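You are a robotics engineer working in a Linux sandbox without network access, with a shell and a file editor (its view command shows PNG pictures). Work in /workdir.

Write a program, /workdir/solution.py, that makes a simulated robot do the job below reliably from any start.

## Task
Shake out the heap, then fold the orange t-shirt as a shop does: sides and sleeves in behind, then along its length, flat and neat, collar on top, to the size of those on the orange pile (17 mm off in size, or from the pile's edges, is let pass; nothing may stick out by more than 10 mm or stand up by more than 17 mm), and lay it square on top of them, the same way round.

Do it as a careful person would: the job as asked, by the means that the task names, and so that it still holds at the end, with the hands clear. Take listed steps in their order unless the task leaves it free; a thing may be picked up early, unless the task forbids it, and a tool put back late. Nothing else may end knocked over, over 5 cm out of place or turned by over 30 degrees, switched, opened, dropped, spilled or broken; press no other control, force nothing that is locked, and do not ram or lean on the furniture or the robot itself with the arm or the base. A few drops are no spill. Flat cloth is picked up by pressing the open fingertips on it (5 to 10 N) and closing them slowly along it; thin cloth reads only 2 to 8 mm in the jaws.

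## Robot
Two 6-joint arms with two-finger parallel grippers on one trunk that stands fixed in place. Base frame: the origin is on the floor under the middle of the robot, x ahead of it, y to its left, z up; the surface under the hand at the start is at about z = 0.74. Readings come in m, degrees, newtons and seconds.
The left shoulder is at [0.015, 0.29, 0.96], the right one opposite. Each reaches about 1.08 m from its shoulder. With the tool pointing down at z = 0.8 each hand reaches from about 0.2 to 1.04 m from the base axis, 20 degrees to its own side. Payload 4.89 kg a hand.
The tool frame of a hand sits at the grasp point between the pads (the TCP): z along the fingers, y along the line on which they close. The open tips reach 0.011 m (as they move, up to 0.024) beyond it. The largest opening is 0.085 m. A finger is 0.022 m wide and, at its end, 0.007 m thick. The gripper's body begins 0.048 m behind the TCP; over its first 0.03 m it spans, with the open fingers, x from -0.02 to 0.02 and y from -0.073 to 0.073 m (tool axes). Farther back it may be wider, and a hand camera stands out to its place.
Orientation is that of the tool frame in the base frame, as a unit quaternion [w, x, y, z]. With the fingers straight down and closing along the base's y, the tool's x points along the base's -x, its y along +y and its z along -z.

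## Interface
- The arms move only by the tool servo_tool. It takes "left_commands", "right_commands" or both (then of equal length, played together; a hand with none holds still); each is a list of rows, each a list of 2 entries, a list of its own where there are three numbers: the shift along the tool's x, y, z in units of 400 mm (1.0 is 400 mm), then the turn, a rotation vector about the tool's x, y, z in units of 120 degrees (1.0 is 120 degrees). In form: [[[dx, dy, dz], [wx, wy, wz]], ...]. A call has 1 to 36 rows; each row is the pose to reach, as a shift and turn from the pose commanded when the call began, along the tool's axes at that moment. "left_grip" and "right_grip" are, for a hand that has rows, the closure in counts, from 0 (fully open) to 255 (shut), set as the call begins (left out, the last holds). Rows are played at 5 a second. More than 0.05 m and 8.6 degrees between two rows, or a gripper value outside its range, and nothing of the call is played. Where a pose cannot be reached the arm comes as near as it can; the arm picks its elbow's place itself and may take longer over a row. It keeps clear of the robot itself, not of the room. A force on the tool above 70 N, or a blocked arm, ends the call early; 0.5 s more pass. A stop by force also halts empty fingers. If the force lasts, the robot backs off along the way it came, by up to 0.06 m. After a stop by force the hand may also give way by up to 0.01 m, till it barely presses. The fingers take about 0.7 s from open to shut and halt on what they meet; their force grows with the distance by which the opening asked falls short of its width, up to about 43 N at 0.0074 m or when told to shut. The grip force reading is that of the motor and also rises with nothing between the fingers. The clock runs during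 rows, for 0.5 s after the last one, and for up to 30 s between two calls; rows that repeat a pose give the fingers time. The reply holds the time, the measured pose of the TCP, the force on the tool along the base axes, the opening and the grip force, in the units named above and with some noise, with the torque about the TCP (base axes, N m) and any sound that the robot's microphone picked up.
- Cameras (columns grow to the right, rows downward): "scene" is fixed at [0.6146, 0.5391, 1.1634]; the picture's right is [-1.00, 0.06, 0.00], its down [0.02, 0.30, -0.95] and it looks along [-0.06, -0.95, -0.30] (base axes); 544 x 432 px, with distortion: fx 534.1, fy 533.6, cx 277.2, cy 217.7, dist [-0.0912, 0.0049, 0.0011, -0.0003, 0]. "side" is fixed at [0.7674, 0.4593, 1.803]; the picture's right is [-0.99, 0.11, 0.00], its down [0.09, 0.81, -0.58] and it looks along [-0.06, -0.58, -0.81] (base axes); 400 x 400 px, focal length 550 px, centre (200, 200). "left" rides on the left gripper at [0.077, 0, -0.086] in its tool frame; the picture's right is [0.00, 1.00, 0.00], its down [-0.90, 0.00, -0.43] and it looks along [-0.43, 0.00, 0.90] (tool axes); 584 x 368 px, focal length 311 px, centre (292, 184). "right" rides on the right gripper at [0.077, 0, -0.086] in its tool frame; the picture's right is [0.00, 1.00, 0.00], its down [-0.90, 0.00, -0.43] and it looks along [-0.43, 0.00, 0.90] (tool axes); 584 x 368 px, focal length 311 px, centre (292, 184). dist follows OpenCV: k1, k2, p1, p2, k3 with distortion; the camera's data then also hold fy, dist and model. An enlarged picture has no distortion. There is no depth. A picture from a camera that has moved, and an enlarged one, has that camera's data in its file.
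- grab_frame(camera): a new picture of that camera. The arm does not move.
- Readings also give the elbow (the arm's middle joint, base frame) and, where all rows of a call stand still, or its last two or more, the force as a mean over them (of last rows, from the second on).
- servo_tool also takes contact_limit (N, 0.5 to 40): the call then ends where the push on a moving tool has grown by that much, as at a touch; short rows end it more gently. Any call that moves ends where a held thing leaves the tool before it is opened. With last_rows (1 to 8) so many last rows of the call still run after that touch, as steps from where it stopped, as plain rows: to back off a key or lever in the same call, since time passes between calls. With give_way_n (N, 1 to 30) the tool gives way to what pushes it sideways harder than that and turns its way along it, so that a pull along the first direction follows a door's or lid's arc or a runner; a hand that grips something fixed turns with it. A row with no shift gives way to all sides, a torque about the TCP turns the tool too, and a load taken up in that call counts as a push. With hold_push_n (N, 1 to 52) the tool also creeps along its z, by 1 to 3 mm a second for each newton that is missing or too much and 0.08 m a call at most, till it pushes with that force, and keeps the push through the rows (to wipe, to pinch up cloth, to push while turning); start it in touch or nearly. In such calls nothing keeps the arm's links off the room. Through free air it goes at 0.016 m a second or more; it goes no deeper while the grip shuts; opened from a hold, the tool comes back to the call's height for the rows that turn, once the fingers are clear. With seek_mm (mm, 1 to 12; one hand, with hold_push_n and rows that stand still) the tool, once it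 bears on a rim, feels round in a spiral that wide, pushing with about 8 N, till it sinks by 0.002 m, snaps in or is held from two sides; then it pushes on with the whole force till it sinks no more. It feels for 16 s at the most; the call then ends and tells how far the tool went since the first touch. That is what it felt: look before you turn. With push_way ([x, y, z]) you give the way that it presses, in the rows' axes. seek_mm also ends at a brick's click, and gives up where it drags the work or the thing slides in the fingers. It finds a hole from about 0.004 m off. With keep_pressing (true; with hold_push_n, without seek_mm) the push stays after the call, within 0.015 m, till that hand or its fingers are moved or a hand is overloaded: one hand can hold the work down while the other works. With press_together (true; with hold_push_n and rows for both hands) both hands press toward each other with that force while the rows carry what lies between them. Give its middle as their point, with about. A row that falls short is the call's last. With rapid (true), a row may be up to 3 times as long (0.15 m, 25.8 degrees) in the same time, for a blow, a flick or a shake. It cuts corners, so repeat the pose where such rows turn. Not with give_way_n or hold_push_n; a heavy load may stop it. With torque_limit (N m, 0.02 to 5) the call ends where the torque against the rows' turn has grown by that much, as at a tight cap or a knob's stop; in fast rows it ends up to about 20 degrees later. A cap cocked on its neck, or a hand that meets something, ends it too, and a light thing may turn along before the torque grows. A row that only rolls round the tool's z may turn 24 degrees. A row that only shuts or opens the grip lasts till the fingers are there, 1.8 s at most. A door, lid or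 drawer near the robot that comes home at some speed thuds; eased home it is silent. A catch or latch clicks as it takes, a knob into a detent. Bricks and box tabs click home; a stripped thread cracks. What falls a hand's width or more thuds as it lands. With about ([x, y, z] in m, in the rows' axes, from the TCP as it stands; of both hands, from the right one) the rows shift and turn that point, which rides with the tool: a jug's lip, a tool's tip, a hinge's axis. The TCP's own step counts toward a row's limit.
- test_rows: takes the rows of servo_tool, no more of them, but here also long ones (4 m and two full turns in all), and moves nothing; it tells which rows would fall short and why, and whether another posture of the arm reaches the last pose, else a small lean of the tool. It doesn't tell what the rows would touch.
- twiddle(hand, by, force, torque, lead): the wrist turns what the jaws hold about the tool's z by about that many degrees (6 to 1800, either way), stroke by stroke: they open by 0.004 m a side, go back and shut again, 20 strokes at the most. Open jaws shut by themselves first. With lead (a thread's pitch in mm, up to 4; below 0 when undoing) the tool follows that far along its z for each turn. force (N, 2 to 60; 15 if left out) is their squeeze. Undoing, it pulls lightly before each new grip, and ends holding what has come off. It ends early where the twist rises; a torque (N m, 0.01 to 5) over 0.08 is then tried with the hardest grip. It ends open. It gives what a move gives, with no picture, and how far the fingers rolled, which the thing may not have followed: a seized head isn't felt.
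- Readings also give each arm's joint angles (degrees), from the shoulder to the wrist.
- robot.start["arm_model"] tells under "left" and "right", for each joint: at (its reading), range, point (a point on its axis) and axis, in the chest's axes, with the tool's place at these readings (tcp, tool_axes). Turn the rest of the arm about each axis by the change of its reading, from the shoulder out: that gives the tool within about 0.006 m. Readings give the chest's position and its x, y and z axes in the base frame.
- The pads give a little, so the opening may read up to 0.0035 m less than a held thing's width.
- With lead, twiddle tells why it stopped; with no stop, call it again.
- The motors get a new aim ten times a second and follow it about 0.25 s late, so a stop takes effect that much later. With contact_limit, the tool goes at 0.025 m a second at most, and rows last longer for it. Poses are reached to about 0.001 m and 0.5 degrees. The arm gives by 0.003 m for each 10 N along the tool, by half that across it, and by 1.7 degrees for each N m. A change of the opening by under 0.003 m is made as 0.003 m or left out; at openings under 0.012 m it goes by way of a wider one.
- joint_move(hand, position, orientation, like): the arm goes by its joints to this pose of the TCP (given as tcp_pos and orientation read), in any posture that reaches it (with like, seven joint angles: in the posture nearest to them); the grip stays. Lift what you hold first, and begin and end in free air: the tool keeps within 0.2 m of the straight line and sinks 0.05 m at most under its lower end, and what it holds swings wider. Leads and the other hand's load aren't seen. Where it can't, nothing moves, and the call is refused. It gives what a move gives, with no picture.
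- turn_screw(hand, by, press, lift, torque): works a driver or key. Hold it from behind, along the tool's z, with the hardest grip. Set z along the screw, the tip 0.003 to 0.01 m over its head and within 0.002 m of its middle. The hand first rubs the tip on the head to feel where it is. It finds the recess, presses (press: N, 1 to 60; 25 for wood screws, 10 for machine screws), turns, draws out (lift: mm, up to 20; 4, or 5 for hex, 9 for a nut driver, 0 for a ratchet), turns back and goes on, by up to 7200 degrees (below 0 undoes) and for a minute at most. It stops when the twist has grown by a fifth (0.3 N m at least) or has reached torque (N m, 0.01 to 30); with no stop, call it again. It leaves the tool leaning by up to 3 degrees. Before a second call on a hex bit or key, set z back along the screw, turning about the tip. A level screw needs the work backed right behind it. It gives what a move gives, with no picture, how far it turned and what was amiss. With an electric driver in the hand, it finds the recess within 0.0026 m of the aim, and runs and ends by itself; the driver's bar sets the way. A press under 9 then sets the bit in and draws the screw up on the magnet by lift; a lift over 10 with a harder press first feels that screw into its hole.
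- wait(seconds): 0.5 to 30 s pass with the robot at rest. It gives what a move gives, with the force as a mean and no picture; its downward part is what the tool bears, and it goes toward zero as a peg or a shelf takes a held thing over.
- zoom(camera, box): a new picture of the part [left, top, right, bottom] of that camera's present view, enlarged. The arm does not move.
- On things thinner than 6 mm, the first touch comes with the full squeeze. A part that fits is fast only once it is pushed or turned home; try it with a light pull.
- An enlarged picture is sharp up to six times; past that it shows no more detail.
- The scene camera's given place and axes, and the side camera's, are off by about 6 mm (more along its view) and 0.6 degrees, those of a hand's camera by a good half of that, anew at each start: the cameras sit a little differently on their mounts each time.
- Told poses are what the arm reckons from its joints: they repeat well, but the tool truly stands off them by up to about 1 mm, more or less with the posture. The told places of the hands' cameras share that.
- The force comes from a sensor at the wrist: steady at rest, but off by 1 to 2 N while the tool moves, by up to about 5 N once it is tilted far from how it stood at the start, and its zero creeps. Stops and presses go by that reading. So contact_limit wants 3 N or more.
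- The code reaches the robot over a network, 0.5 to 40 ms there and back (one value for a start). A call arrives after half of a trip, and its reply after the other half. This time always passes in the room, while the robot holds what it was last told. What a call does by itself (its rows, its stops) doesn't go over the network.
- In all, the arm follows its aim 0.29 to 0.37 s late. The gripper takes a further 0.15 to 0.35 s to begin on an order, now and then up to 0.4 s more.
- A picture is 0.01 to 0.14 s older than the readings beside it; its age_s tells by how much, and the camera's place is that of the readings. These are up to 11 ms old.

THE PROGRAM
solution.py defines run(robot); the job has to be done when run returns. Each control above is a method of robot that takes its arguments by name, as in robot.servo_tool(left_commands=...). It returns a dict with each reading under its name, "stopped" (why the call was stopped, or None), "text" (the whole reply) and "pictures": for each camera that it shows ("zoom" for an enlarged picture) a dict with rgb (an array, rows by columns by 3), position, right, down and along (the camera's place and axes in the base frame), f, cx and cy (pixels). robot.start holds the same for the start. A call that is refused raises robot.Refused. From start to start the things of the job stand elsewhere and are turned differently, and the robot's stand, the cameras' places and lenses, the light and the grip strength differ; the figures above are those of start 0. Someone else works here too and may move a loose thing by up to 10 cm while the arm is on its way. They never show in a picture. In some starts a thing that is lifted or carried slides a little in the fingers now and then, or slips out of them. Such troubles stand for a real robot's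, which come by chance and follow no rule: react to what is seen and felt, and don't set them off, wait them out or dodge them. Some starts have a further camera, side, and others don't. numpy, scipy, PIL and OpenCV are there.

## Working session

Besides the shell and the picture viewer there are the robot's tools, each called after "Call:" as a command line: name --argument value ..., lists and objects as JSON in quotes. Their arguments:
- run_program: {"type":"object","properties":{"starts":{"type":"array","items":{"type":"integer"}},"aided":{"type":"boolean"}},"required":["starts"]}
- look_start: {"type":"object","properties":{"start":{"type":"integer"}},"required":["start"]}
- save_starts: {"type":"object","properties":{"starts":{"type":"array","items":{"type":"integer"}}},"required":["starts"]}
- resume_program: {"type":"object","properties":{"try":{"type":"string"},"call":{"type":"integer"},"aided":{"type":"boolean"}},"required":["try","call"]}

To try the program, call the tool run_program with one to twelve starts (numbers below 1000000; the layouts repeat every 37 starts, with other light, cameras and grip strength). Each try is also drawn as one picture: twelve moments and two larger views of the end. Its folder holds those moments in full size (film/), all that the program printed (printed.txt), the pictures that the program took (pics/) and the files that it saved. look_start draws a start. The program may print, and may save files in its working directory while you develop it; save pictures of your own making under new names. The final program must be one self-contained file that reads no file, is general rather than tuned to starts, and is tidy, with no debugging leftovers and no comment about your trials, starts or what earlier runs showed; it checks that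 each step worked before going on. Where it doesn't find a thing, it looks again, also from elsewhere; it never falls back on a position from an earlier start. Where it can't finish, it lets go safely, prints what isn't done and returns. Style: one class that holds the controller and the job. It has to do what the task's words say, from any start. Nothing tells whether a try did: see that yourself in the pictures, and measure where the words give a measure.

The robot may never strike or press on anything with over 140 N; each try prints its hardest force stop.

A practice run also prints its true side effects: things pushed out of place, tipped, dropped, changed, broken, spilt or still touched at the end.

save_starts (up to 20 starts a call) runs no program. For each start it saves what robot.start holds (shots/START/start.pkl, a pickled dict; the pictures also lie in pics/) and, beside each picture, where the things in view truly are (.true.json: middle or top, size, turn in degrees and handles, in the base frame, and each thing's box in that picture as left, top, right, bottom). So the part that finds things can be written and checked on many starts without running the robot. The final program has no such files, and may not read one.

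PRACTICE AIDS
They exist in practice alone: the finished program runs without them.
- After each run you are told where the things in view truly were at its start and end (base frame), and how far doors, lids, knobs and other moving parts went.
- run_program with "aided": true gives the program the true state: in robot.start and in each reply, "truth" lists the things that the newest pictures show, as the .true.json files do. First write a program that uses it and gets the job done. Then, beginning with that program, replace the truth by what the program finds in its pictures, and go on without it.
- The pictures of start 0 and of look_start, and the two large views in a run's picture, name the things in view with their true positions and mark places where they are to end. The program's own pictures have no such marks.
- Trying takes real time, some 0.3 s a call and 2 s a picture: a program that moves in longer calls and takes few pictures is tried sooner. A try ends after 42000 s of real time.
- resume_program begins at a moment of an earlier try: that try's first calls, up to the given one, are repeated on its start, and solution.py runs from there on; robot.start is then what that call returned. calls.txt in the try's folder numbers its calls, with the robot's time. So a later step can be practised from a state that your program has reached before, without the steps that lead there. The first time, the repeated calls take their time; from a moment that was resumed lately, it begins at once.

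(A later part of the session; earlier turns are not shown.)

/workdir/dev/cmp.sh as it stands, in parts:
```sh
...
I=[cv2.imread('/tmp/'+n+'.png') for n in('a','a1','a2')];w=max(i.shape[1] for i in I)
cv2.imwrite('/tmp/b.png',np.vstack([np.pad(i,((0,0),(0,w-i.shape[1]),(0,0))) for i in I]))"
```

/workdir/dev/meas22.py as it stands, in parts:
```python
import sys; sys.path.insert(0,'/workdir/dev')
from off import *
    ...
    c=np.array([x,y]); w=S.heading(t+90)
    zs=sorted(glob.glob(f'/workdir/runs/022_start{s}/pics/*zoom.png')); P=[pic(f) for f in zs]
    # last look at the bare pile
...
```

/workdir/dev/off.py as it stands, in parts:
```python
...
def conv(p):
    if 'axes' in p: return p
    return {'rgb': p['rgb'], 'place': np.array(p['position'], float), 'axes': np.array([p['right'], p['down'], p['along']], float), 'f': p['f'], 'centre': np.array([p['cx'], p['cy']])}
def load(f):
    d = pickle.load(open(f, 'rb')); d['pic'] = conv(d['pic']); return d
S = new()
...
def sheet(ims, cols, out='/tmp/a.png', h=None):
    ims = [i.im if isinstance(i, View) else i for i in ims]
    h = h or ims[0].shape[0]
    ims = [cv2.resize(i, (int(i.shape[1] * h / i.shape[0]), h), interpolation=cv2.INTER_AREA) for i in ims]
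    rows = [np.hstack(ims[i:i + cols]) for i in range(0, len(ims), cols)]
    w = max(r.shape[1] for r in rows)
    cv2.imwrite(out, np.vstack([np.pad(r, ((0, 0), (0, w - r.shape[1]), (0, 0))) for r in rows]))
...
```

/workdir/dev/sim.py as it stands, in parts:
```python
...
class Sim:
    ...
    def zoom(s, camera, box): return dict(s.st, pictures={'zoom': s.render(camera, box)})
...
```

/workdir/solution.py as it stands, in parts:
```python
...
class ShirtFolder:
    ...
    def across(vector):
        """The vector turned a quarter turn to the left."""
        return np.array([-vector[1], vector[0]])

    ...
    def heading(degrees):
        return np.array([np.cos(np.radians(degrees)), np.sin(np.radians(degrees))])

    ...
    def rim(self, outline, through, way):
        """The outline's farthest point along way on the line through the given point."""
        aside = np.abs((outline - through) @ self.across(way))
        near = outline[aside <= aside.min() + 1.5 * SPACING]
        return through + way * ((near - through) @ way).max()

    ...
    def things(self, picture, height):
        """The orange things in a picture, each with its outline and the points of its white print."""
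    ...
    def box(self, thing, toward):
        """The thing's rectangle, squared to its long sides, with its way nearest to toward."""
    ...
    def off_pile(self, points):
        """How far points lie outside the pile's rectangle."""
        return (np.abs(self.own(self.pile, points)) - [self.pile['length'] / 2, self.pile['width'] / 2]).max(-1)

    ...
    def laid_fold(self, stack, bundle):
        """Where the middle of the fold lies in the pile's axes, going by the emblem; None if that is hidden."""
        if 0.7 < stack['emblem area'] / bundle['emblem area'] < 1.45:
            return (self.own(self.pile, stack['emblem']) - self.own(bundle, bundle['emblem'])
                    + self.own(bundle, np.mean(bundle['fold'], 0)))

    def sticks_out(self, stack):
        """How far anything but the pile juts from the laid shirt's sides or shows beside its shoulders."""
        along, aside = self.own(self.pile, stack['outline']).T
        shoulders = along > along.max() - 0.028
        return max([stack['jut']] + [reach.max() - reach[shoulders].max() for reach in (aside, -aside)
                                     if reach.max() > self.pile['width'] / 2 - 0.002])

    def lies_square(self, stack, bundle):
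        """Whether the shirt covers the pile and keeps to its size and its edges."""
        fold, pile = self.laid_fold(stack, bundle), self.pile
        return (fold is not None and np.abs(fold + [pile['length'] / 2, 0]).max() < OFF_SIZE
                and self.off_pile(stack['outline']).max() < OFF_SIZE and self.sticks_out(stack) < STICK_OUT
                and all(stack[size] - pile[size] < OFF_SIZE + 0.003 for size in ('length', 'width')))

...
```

View /tmp/a.png

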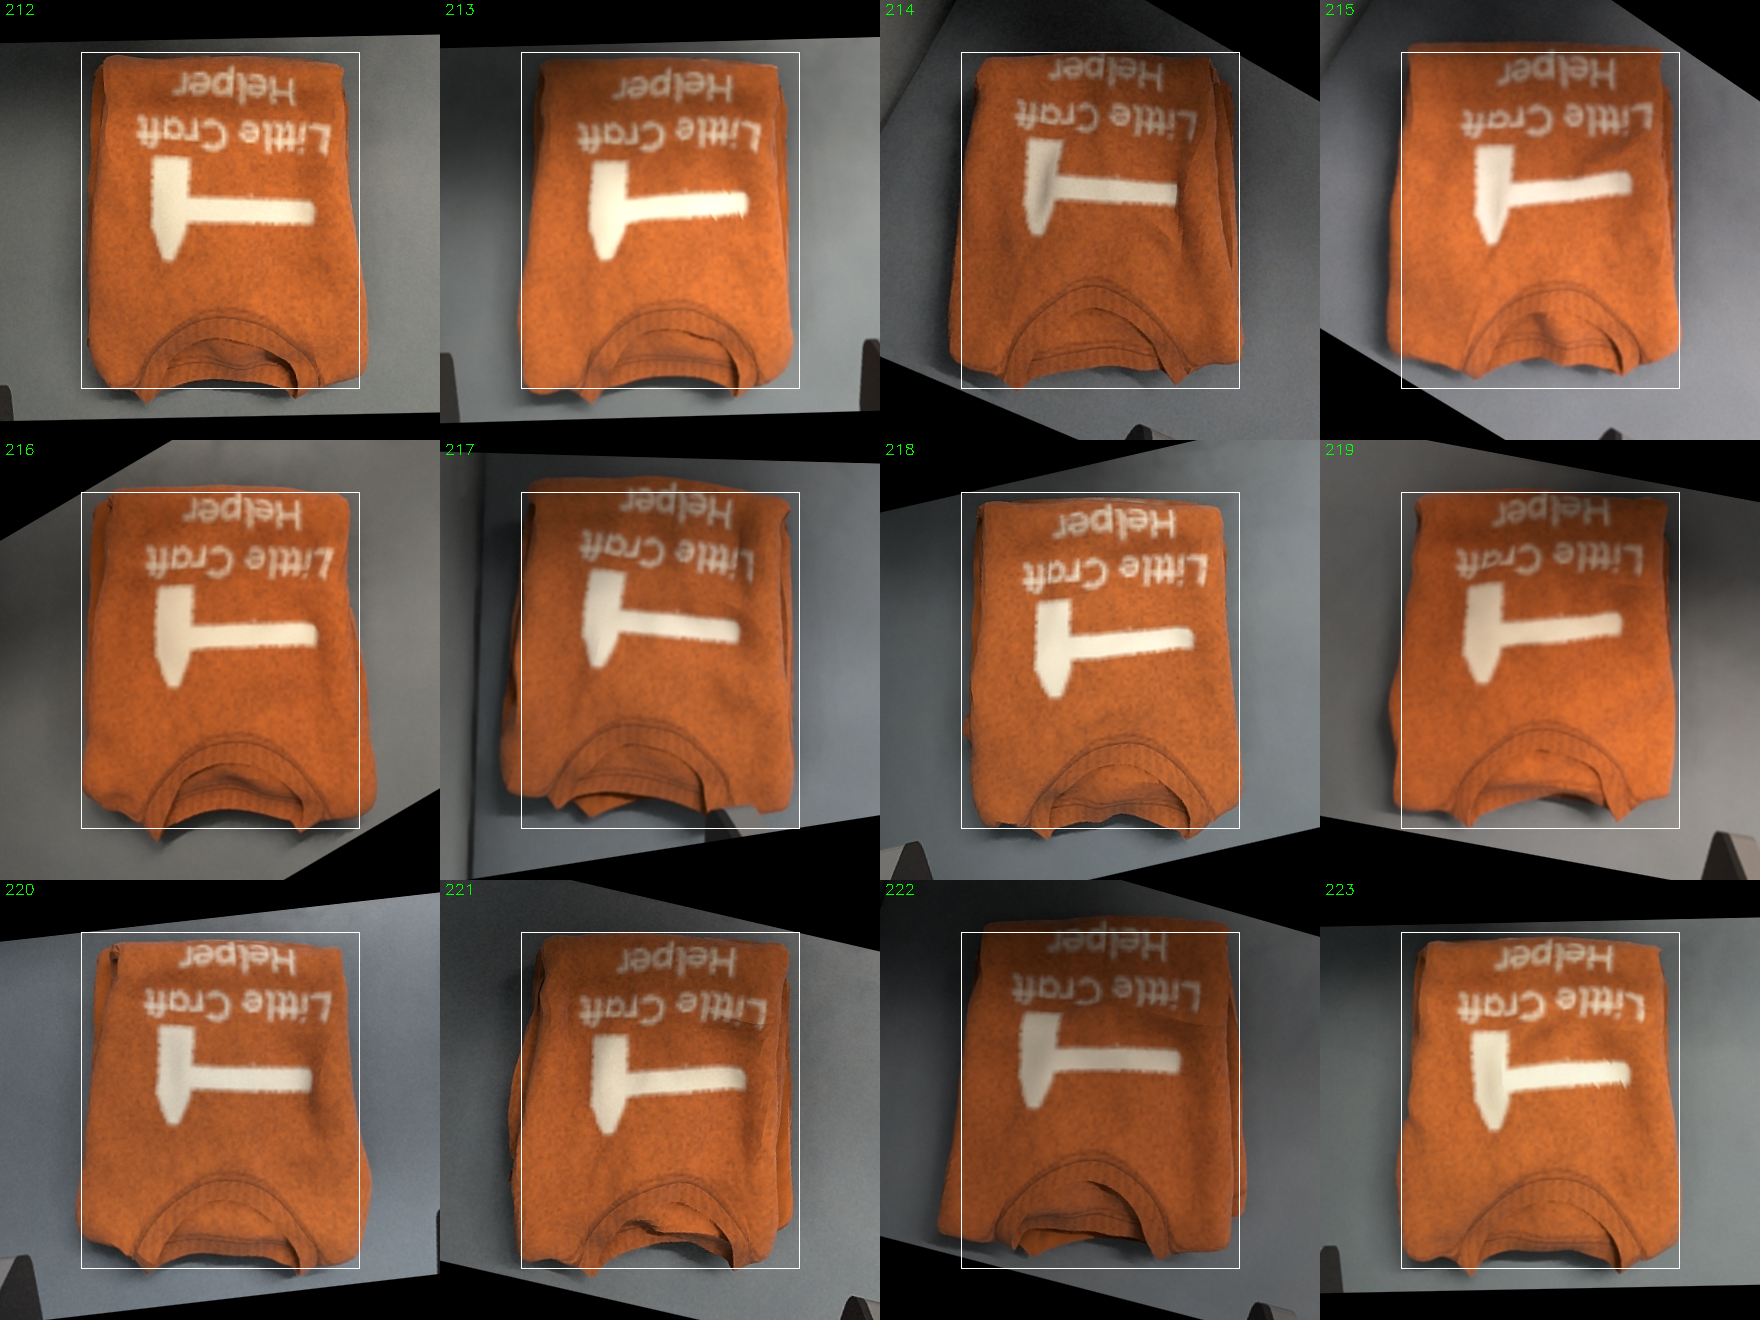

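```bash
cd /workdir; cat > /tmp/m.py <<'E'
import sys; sys.path.insert(0,'/workdir/dev')
from off import *
ims=[]
for s in (214,217,221,222):
    zs=sorted(glob.glob(f'/workdir/runs/022_start{s}/pics/*zoom.png'))
    for f in zs[-4:-2]+zs[-1:]:
        im=cv2.imread(f); im=np.clip(im*(140/im.mean()*0.8),0,255).astype(np.uint8); cv2.putText(im,f'{s} {f[-12:]}',(4,16),0,0.6,(0,255,0)); ims.append(im)
sheet(ims,3,'/tmp/b.png',h=440)
ims=[]
for f in sorted(glob.glob('/workdir/runs/022_start215/pics/*zoom.png')):
    im=cv2.imread(f); im=cv2.resize(im,(260,220),interpolation=cv2.INTER_AREA); cv2.putText(im,f[-12:-9],(4,16),0,0.6,(0,255,0)); ims.append(im)
print(len(ims)); sheet(ims,8,'/tmp/c.png')
E
python3 /tmp/m.py
```

```text
52
```

View /tmp/b.png

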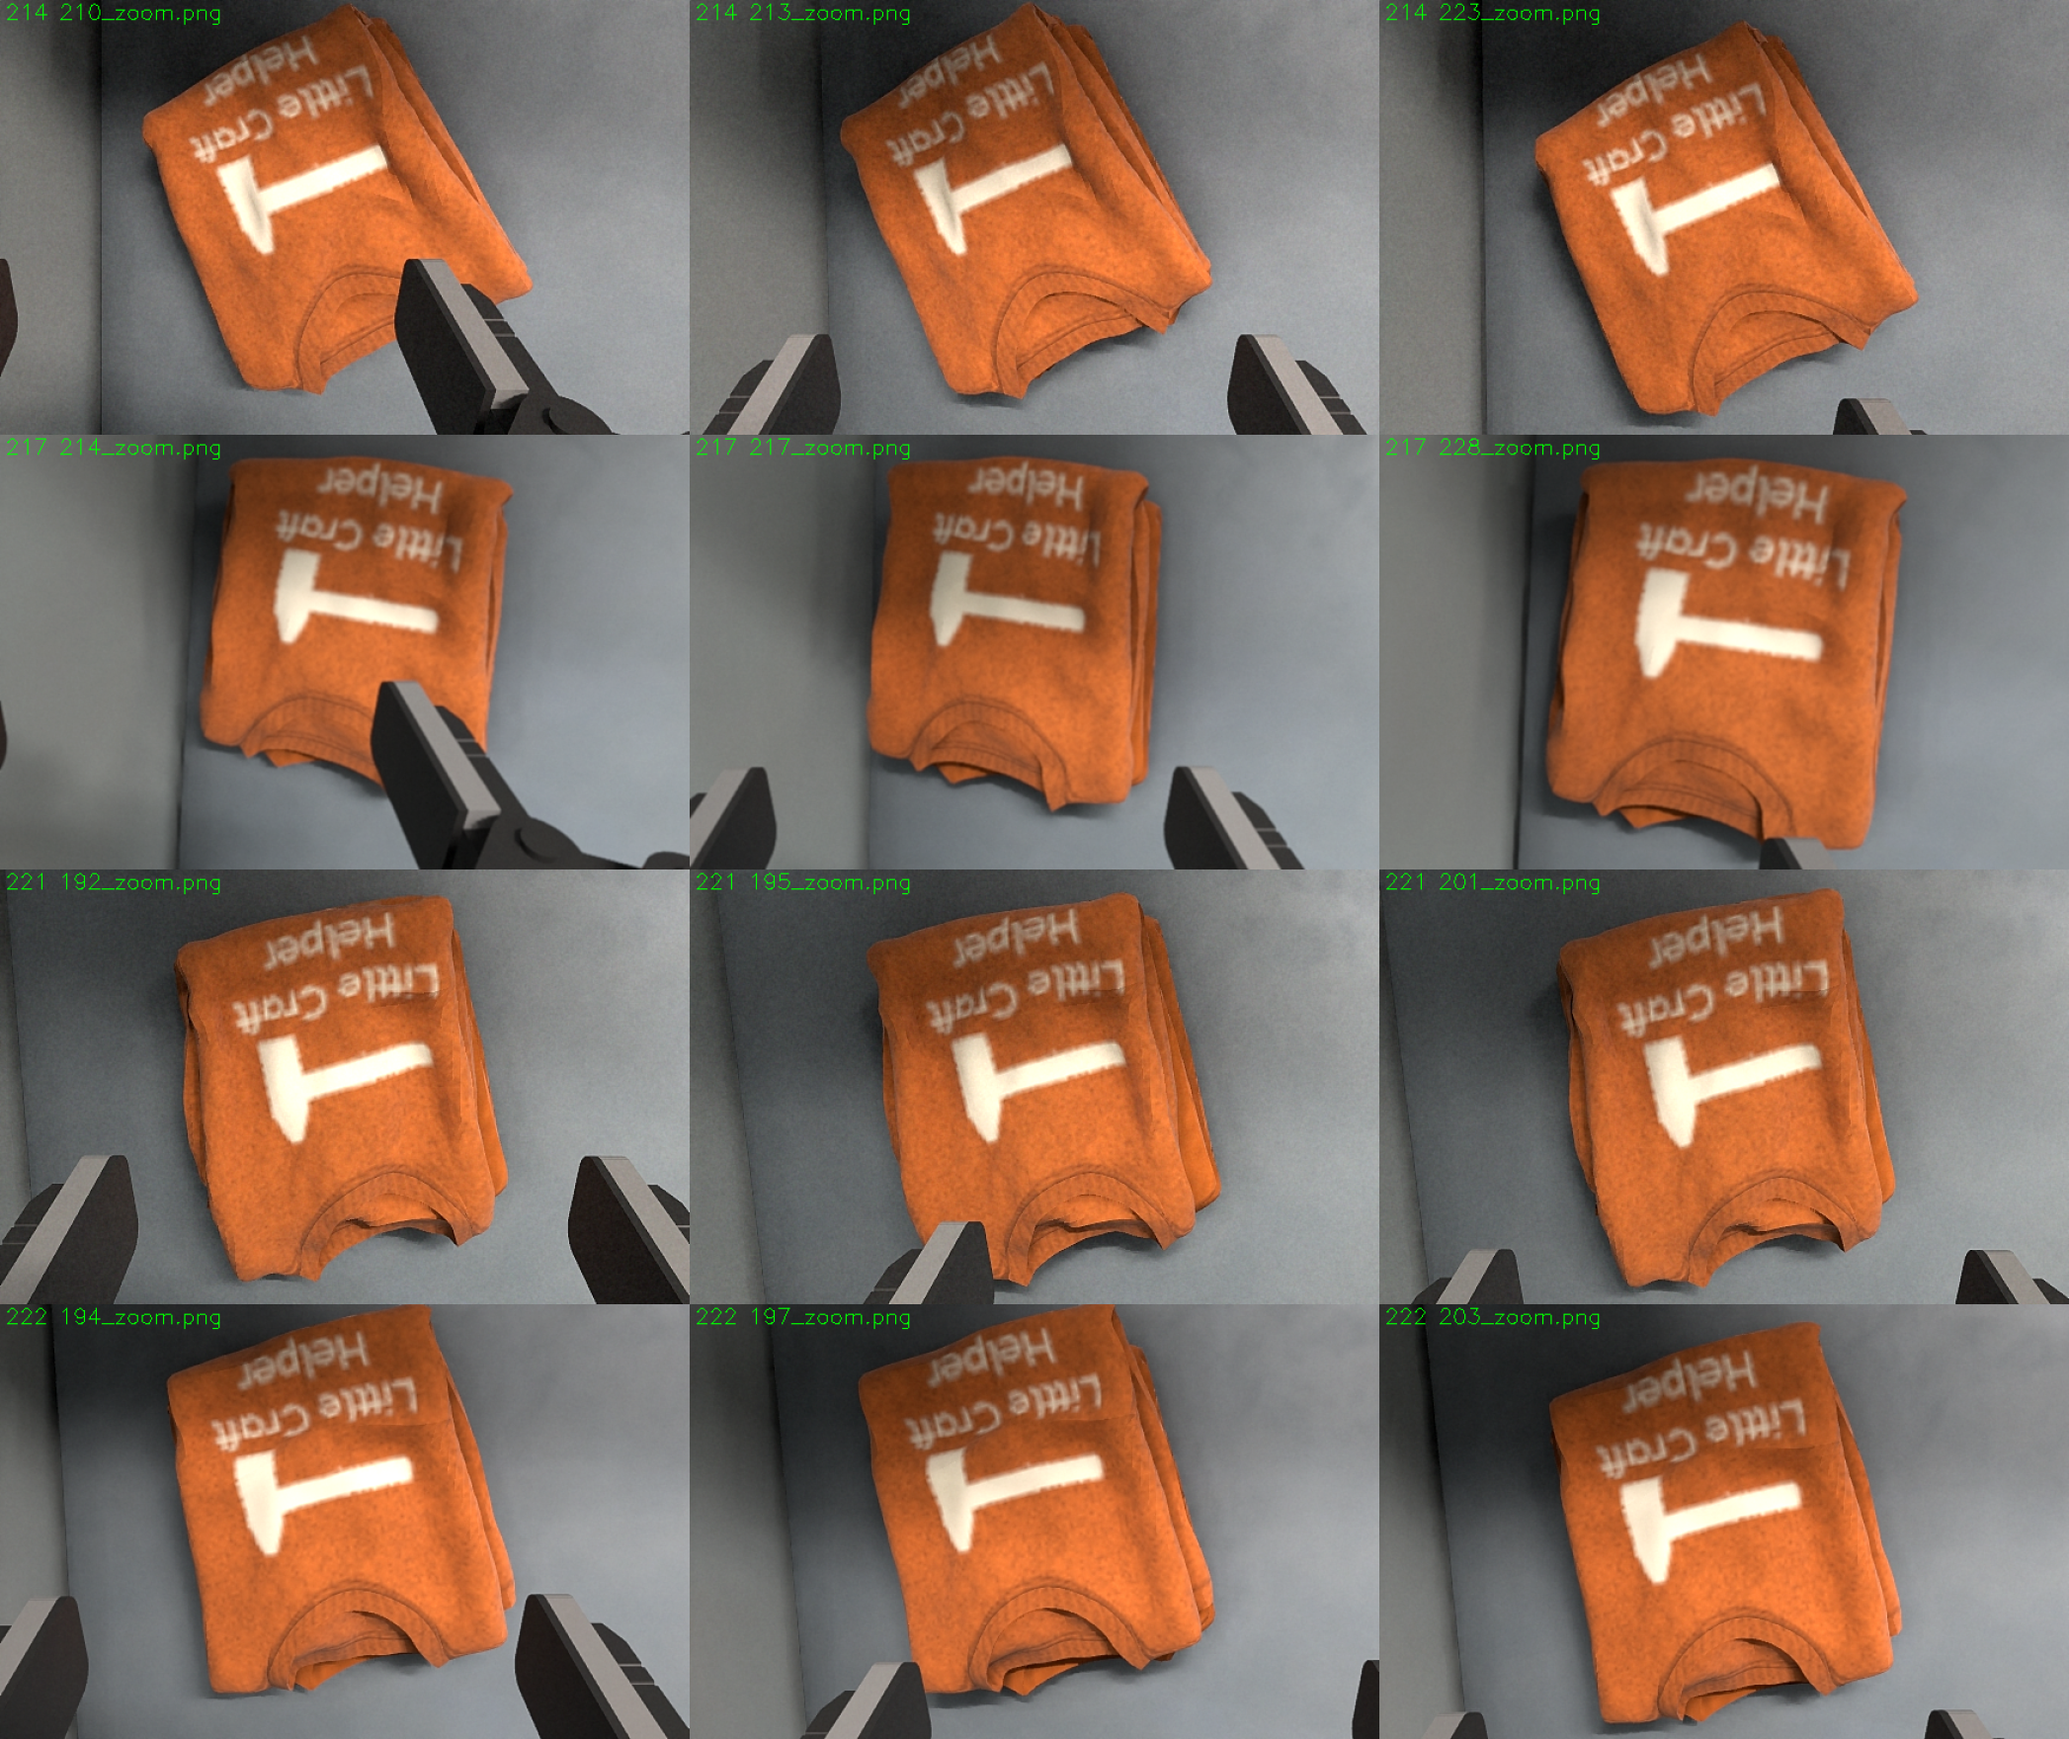

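View /tmp/c.png

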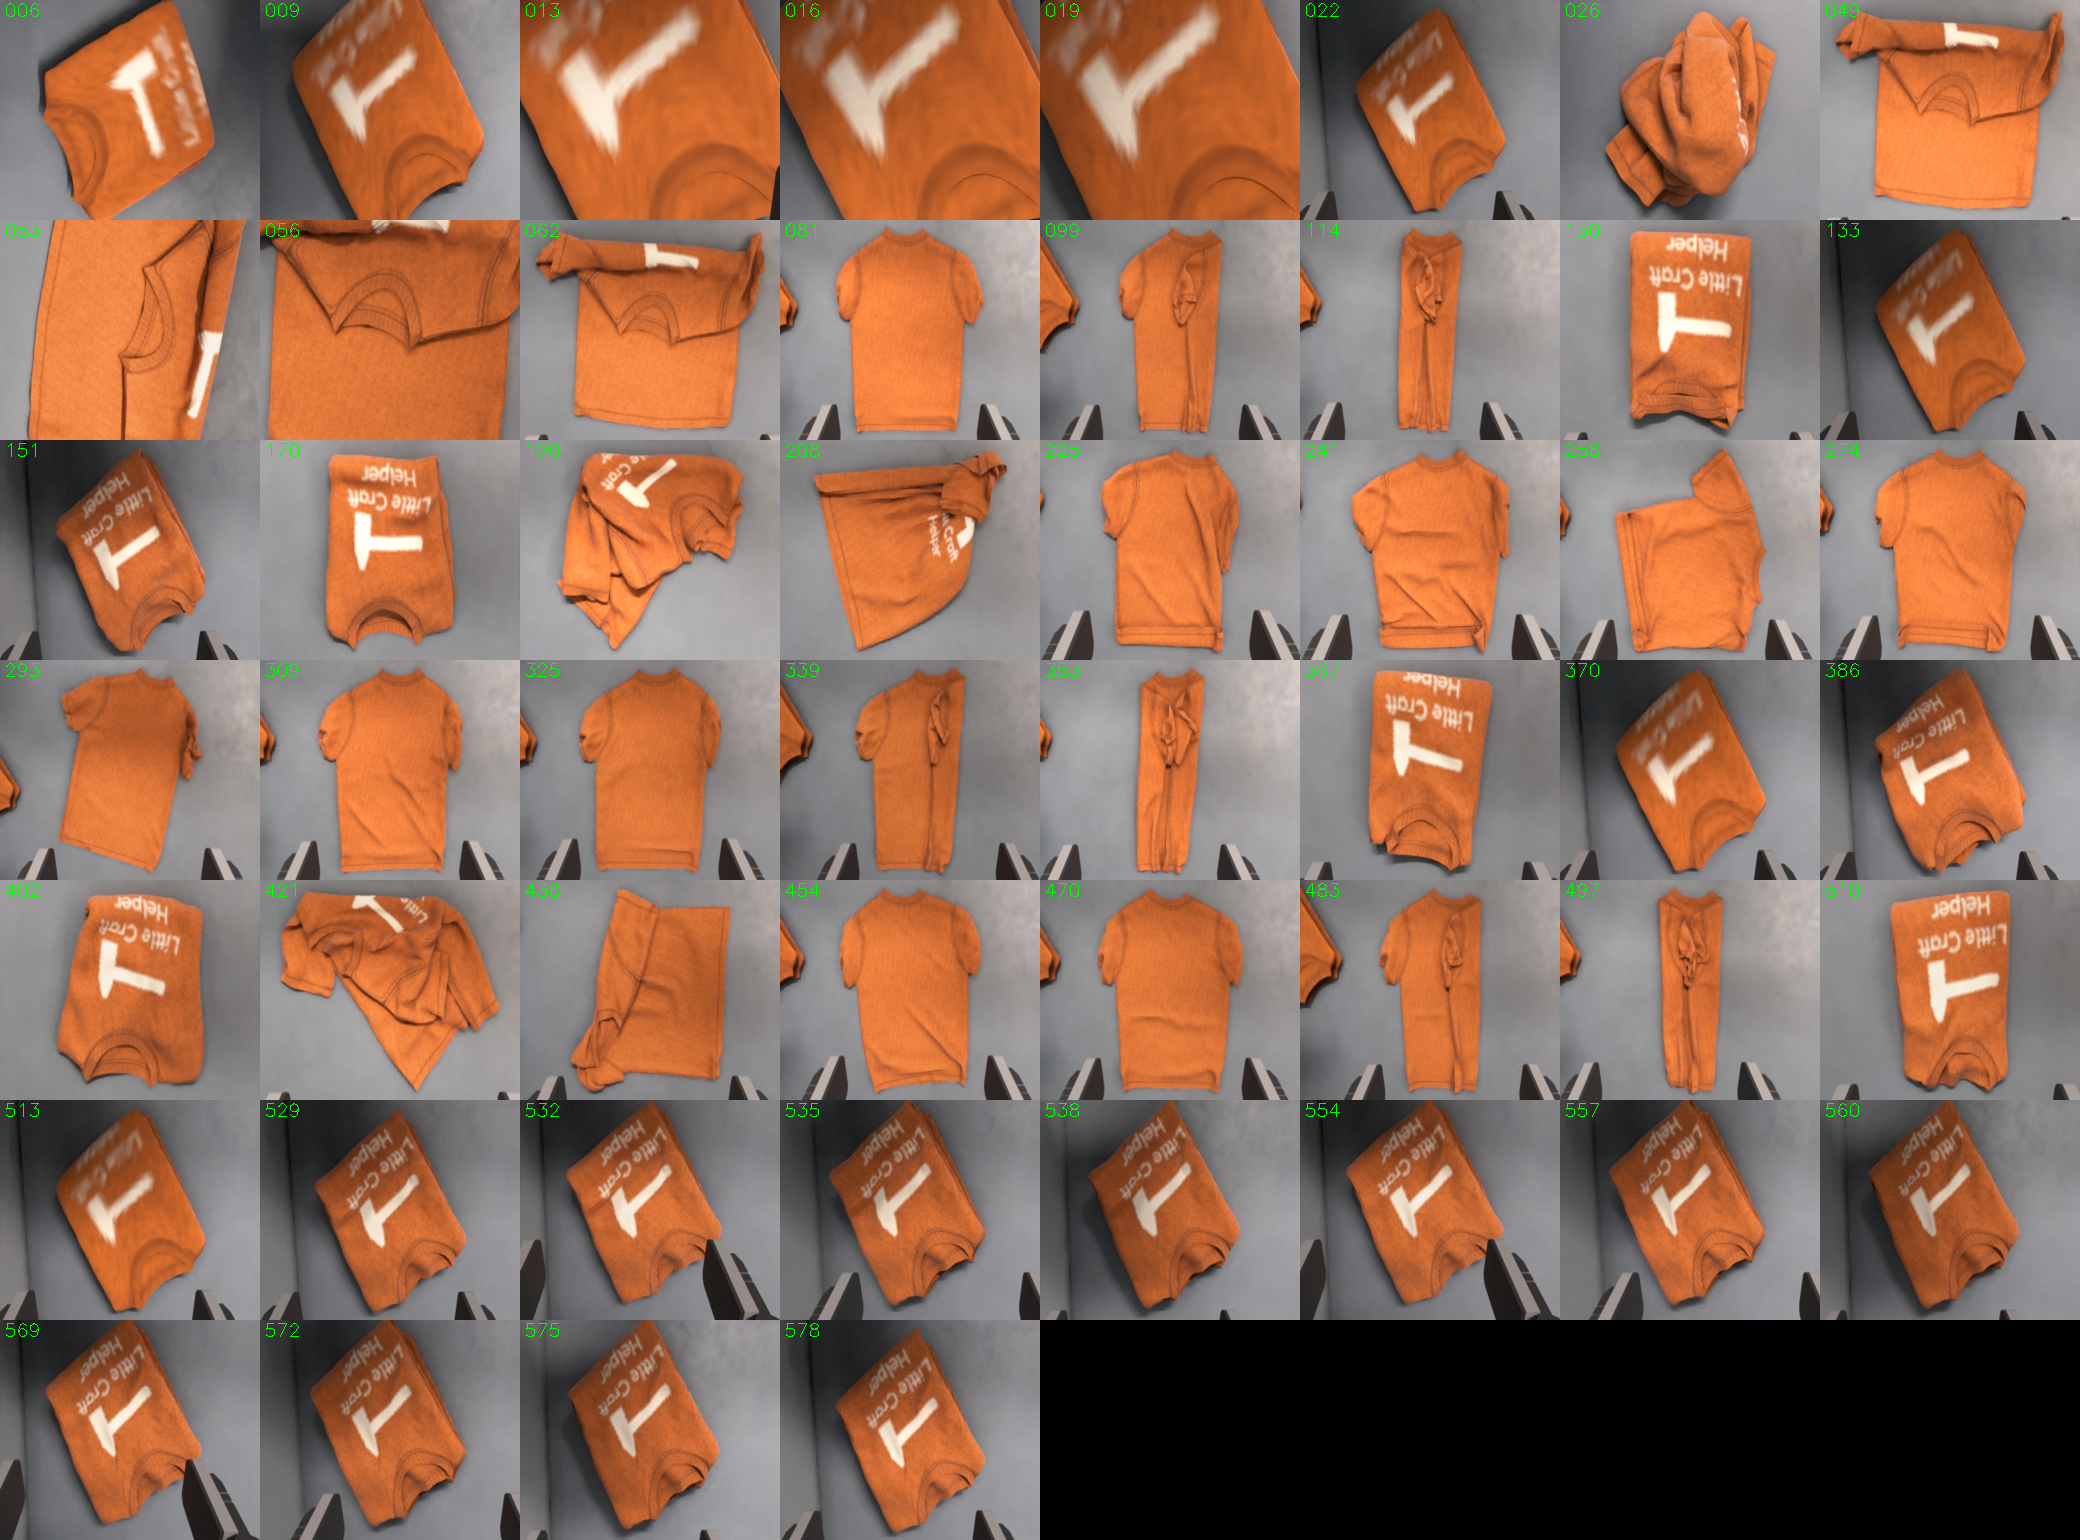

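```bash
cd /workdir; cat > /tmp/m2.py <<'E'
import sys; sys.path.insert(0,'/workdir/dev')
from off import *
def pic(f):
    p=json.load(open(f[:-4]+'.json')); p['rgb']=cv2.imread(f)[:,:,::-1].copy(); return conv(p)
def big(p,h): return max(S.things(p,h),key=lambda t:t['area'])
ims=[]
for s,t,sets in ((215,-56,((130,133,151),(367,370,386),(510,513,578))),):
  for b,p,k in sets:
    P=[pic(f'/workdir/runs/022_start{s}/pics/{n:03d}_zoom.png') for n in (b,p,k)]
    top=P[2]['place'][2]-.38-.74
    S.pile={**S.box(big(P[1],top-.008),S.heading(t+90)),'top':top}
    B=S.box(big(P[0],.015),np.array([1.,0])); B['fold']=[S.rim(B['outline'],B['centre']+sd*M.HOLD*S.across(B['way']),-B['way']) for sd in (1,-1)]
    st=S.box(big(P[2],top+.018),S.pile['way']); f=S.laid_fold(st,B)
    print(s,k,'fold off',None if f is None else ((f+[S.pile['length']/2,0])*1e3).round(),'off pile %.0f'%(S.off_pile(st['outline']).max()*1e3),'sticks %.0f'%(S.sticks_out(st)*1e3),'size',[round((st[z]-S.pile[z])*1e3) for z in ('length','width')],S.lies_square(st,B))
    ims.append(P[2]['rgb'][:,:,::-1].copy())
sheet(ims,3,'/tmp/b.png',h=480)
p=pic('/workdir/runs/022_start222/pics/203_zoom.png')
for h in (.045,.051,.057,.063):
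    b=S.box(big(p,h),S.heading(16)); print(222,h,'%.0f x %.0f'%(b['length']*1e3,b['width']*1e3))
E
python3 /tmp/m2.py; cmp solution.py runs/022_start223/solution.py && echo "file unchanged since the batch"
```

```text
215 151 fold off [ 2. -4.] off pile 5 sticks 11 size [-1, 2] False
215 386 fold off [ -1. -12.] off pile 17 sticks 23 size [-7, 16] False
215 578 fold off [-6. -5.] off pile 7 sticks 3 size [-2, 6] True
222 0.045 229 x 205
222 0.051 225 x 201
222 0.057 221 x 198
222 0.063 218 x 195
file unchanged since the batch
```

View /tmp/b.png

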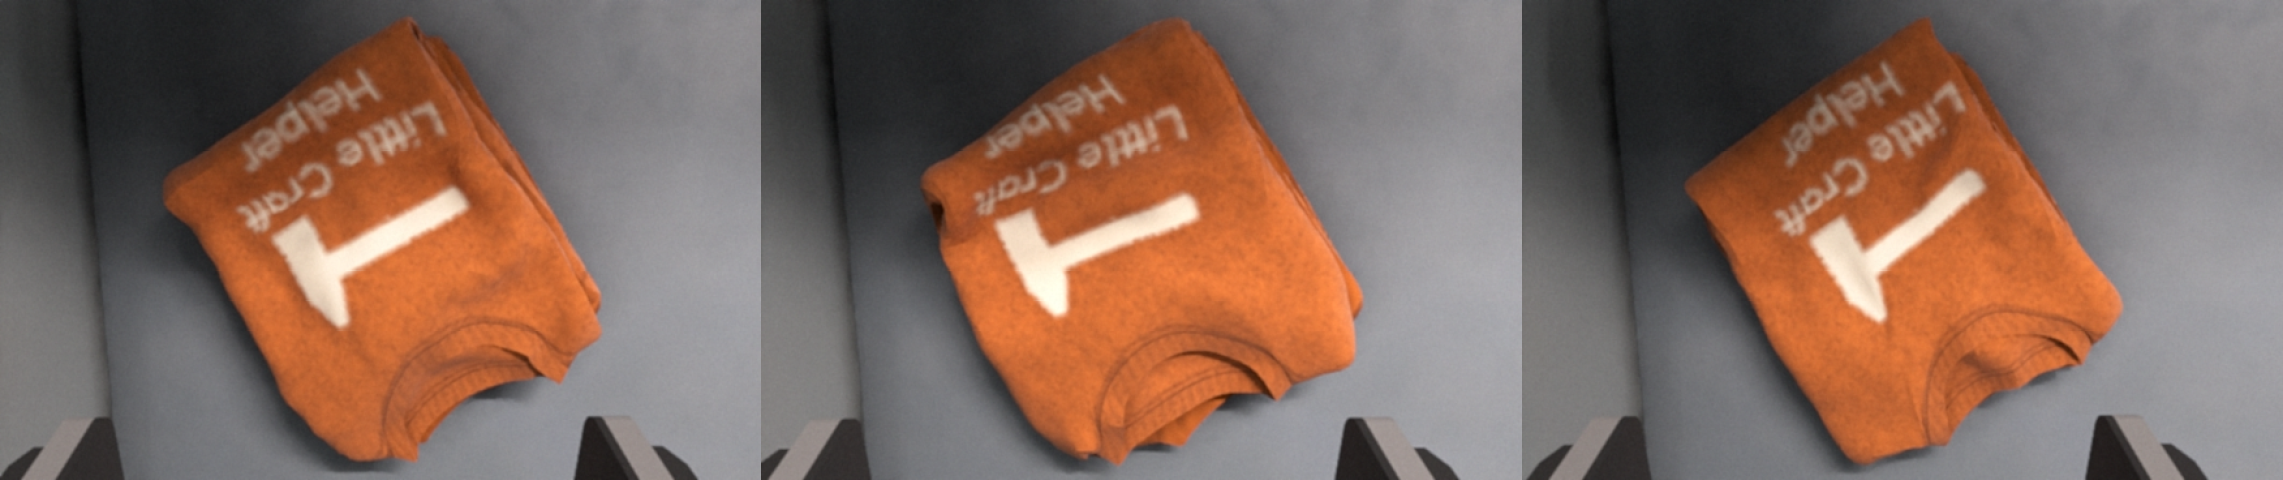

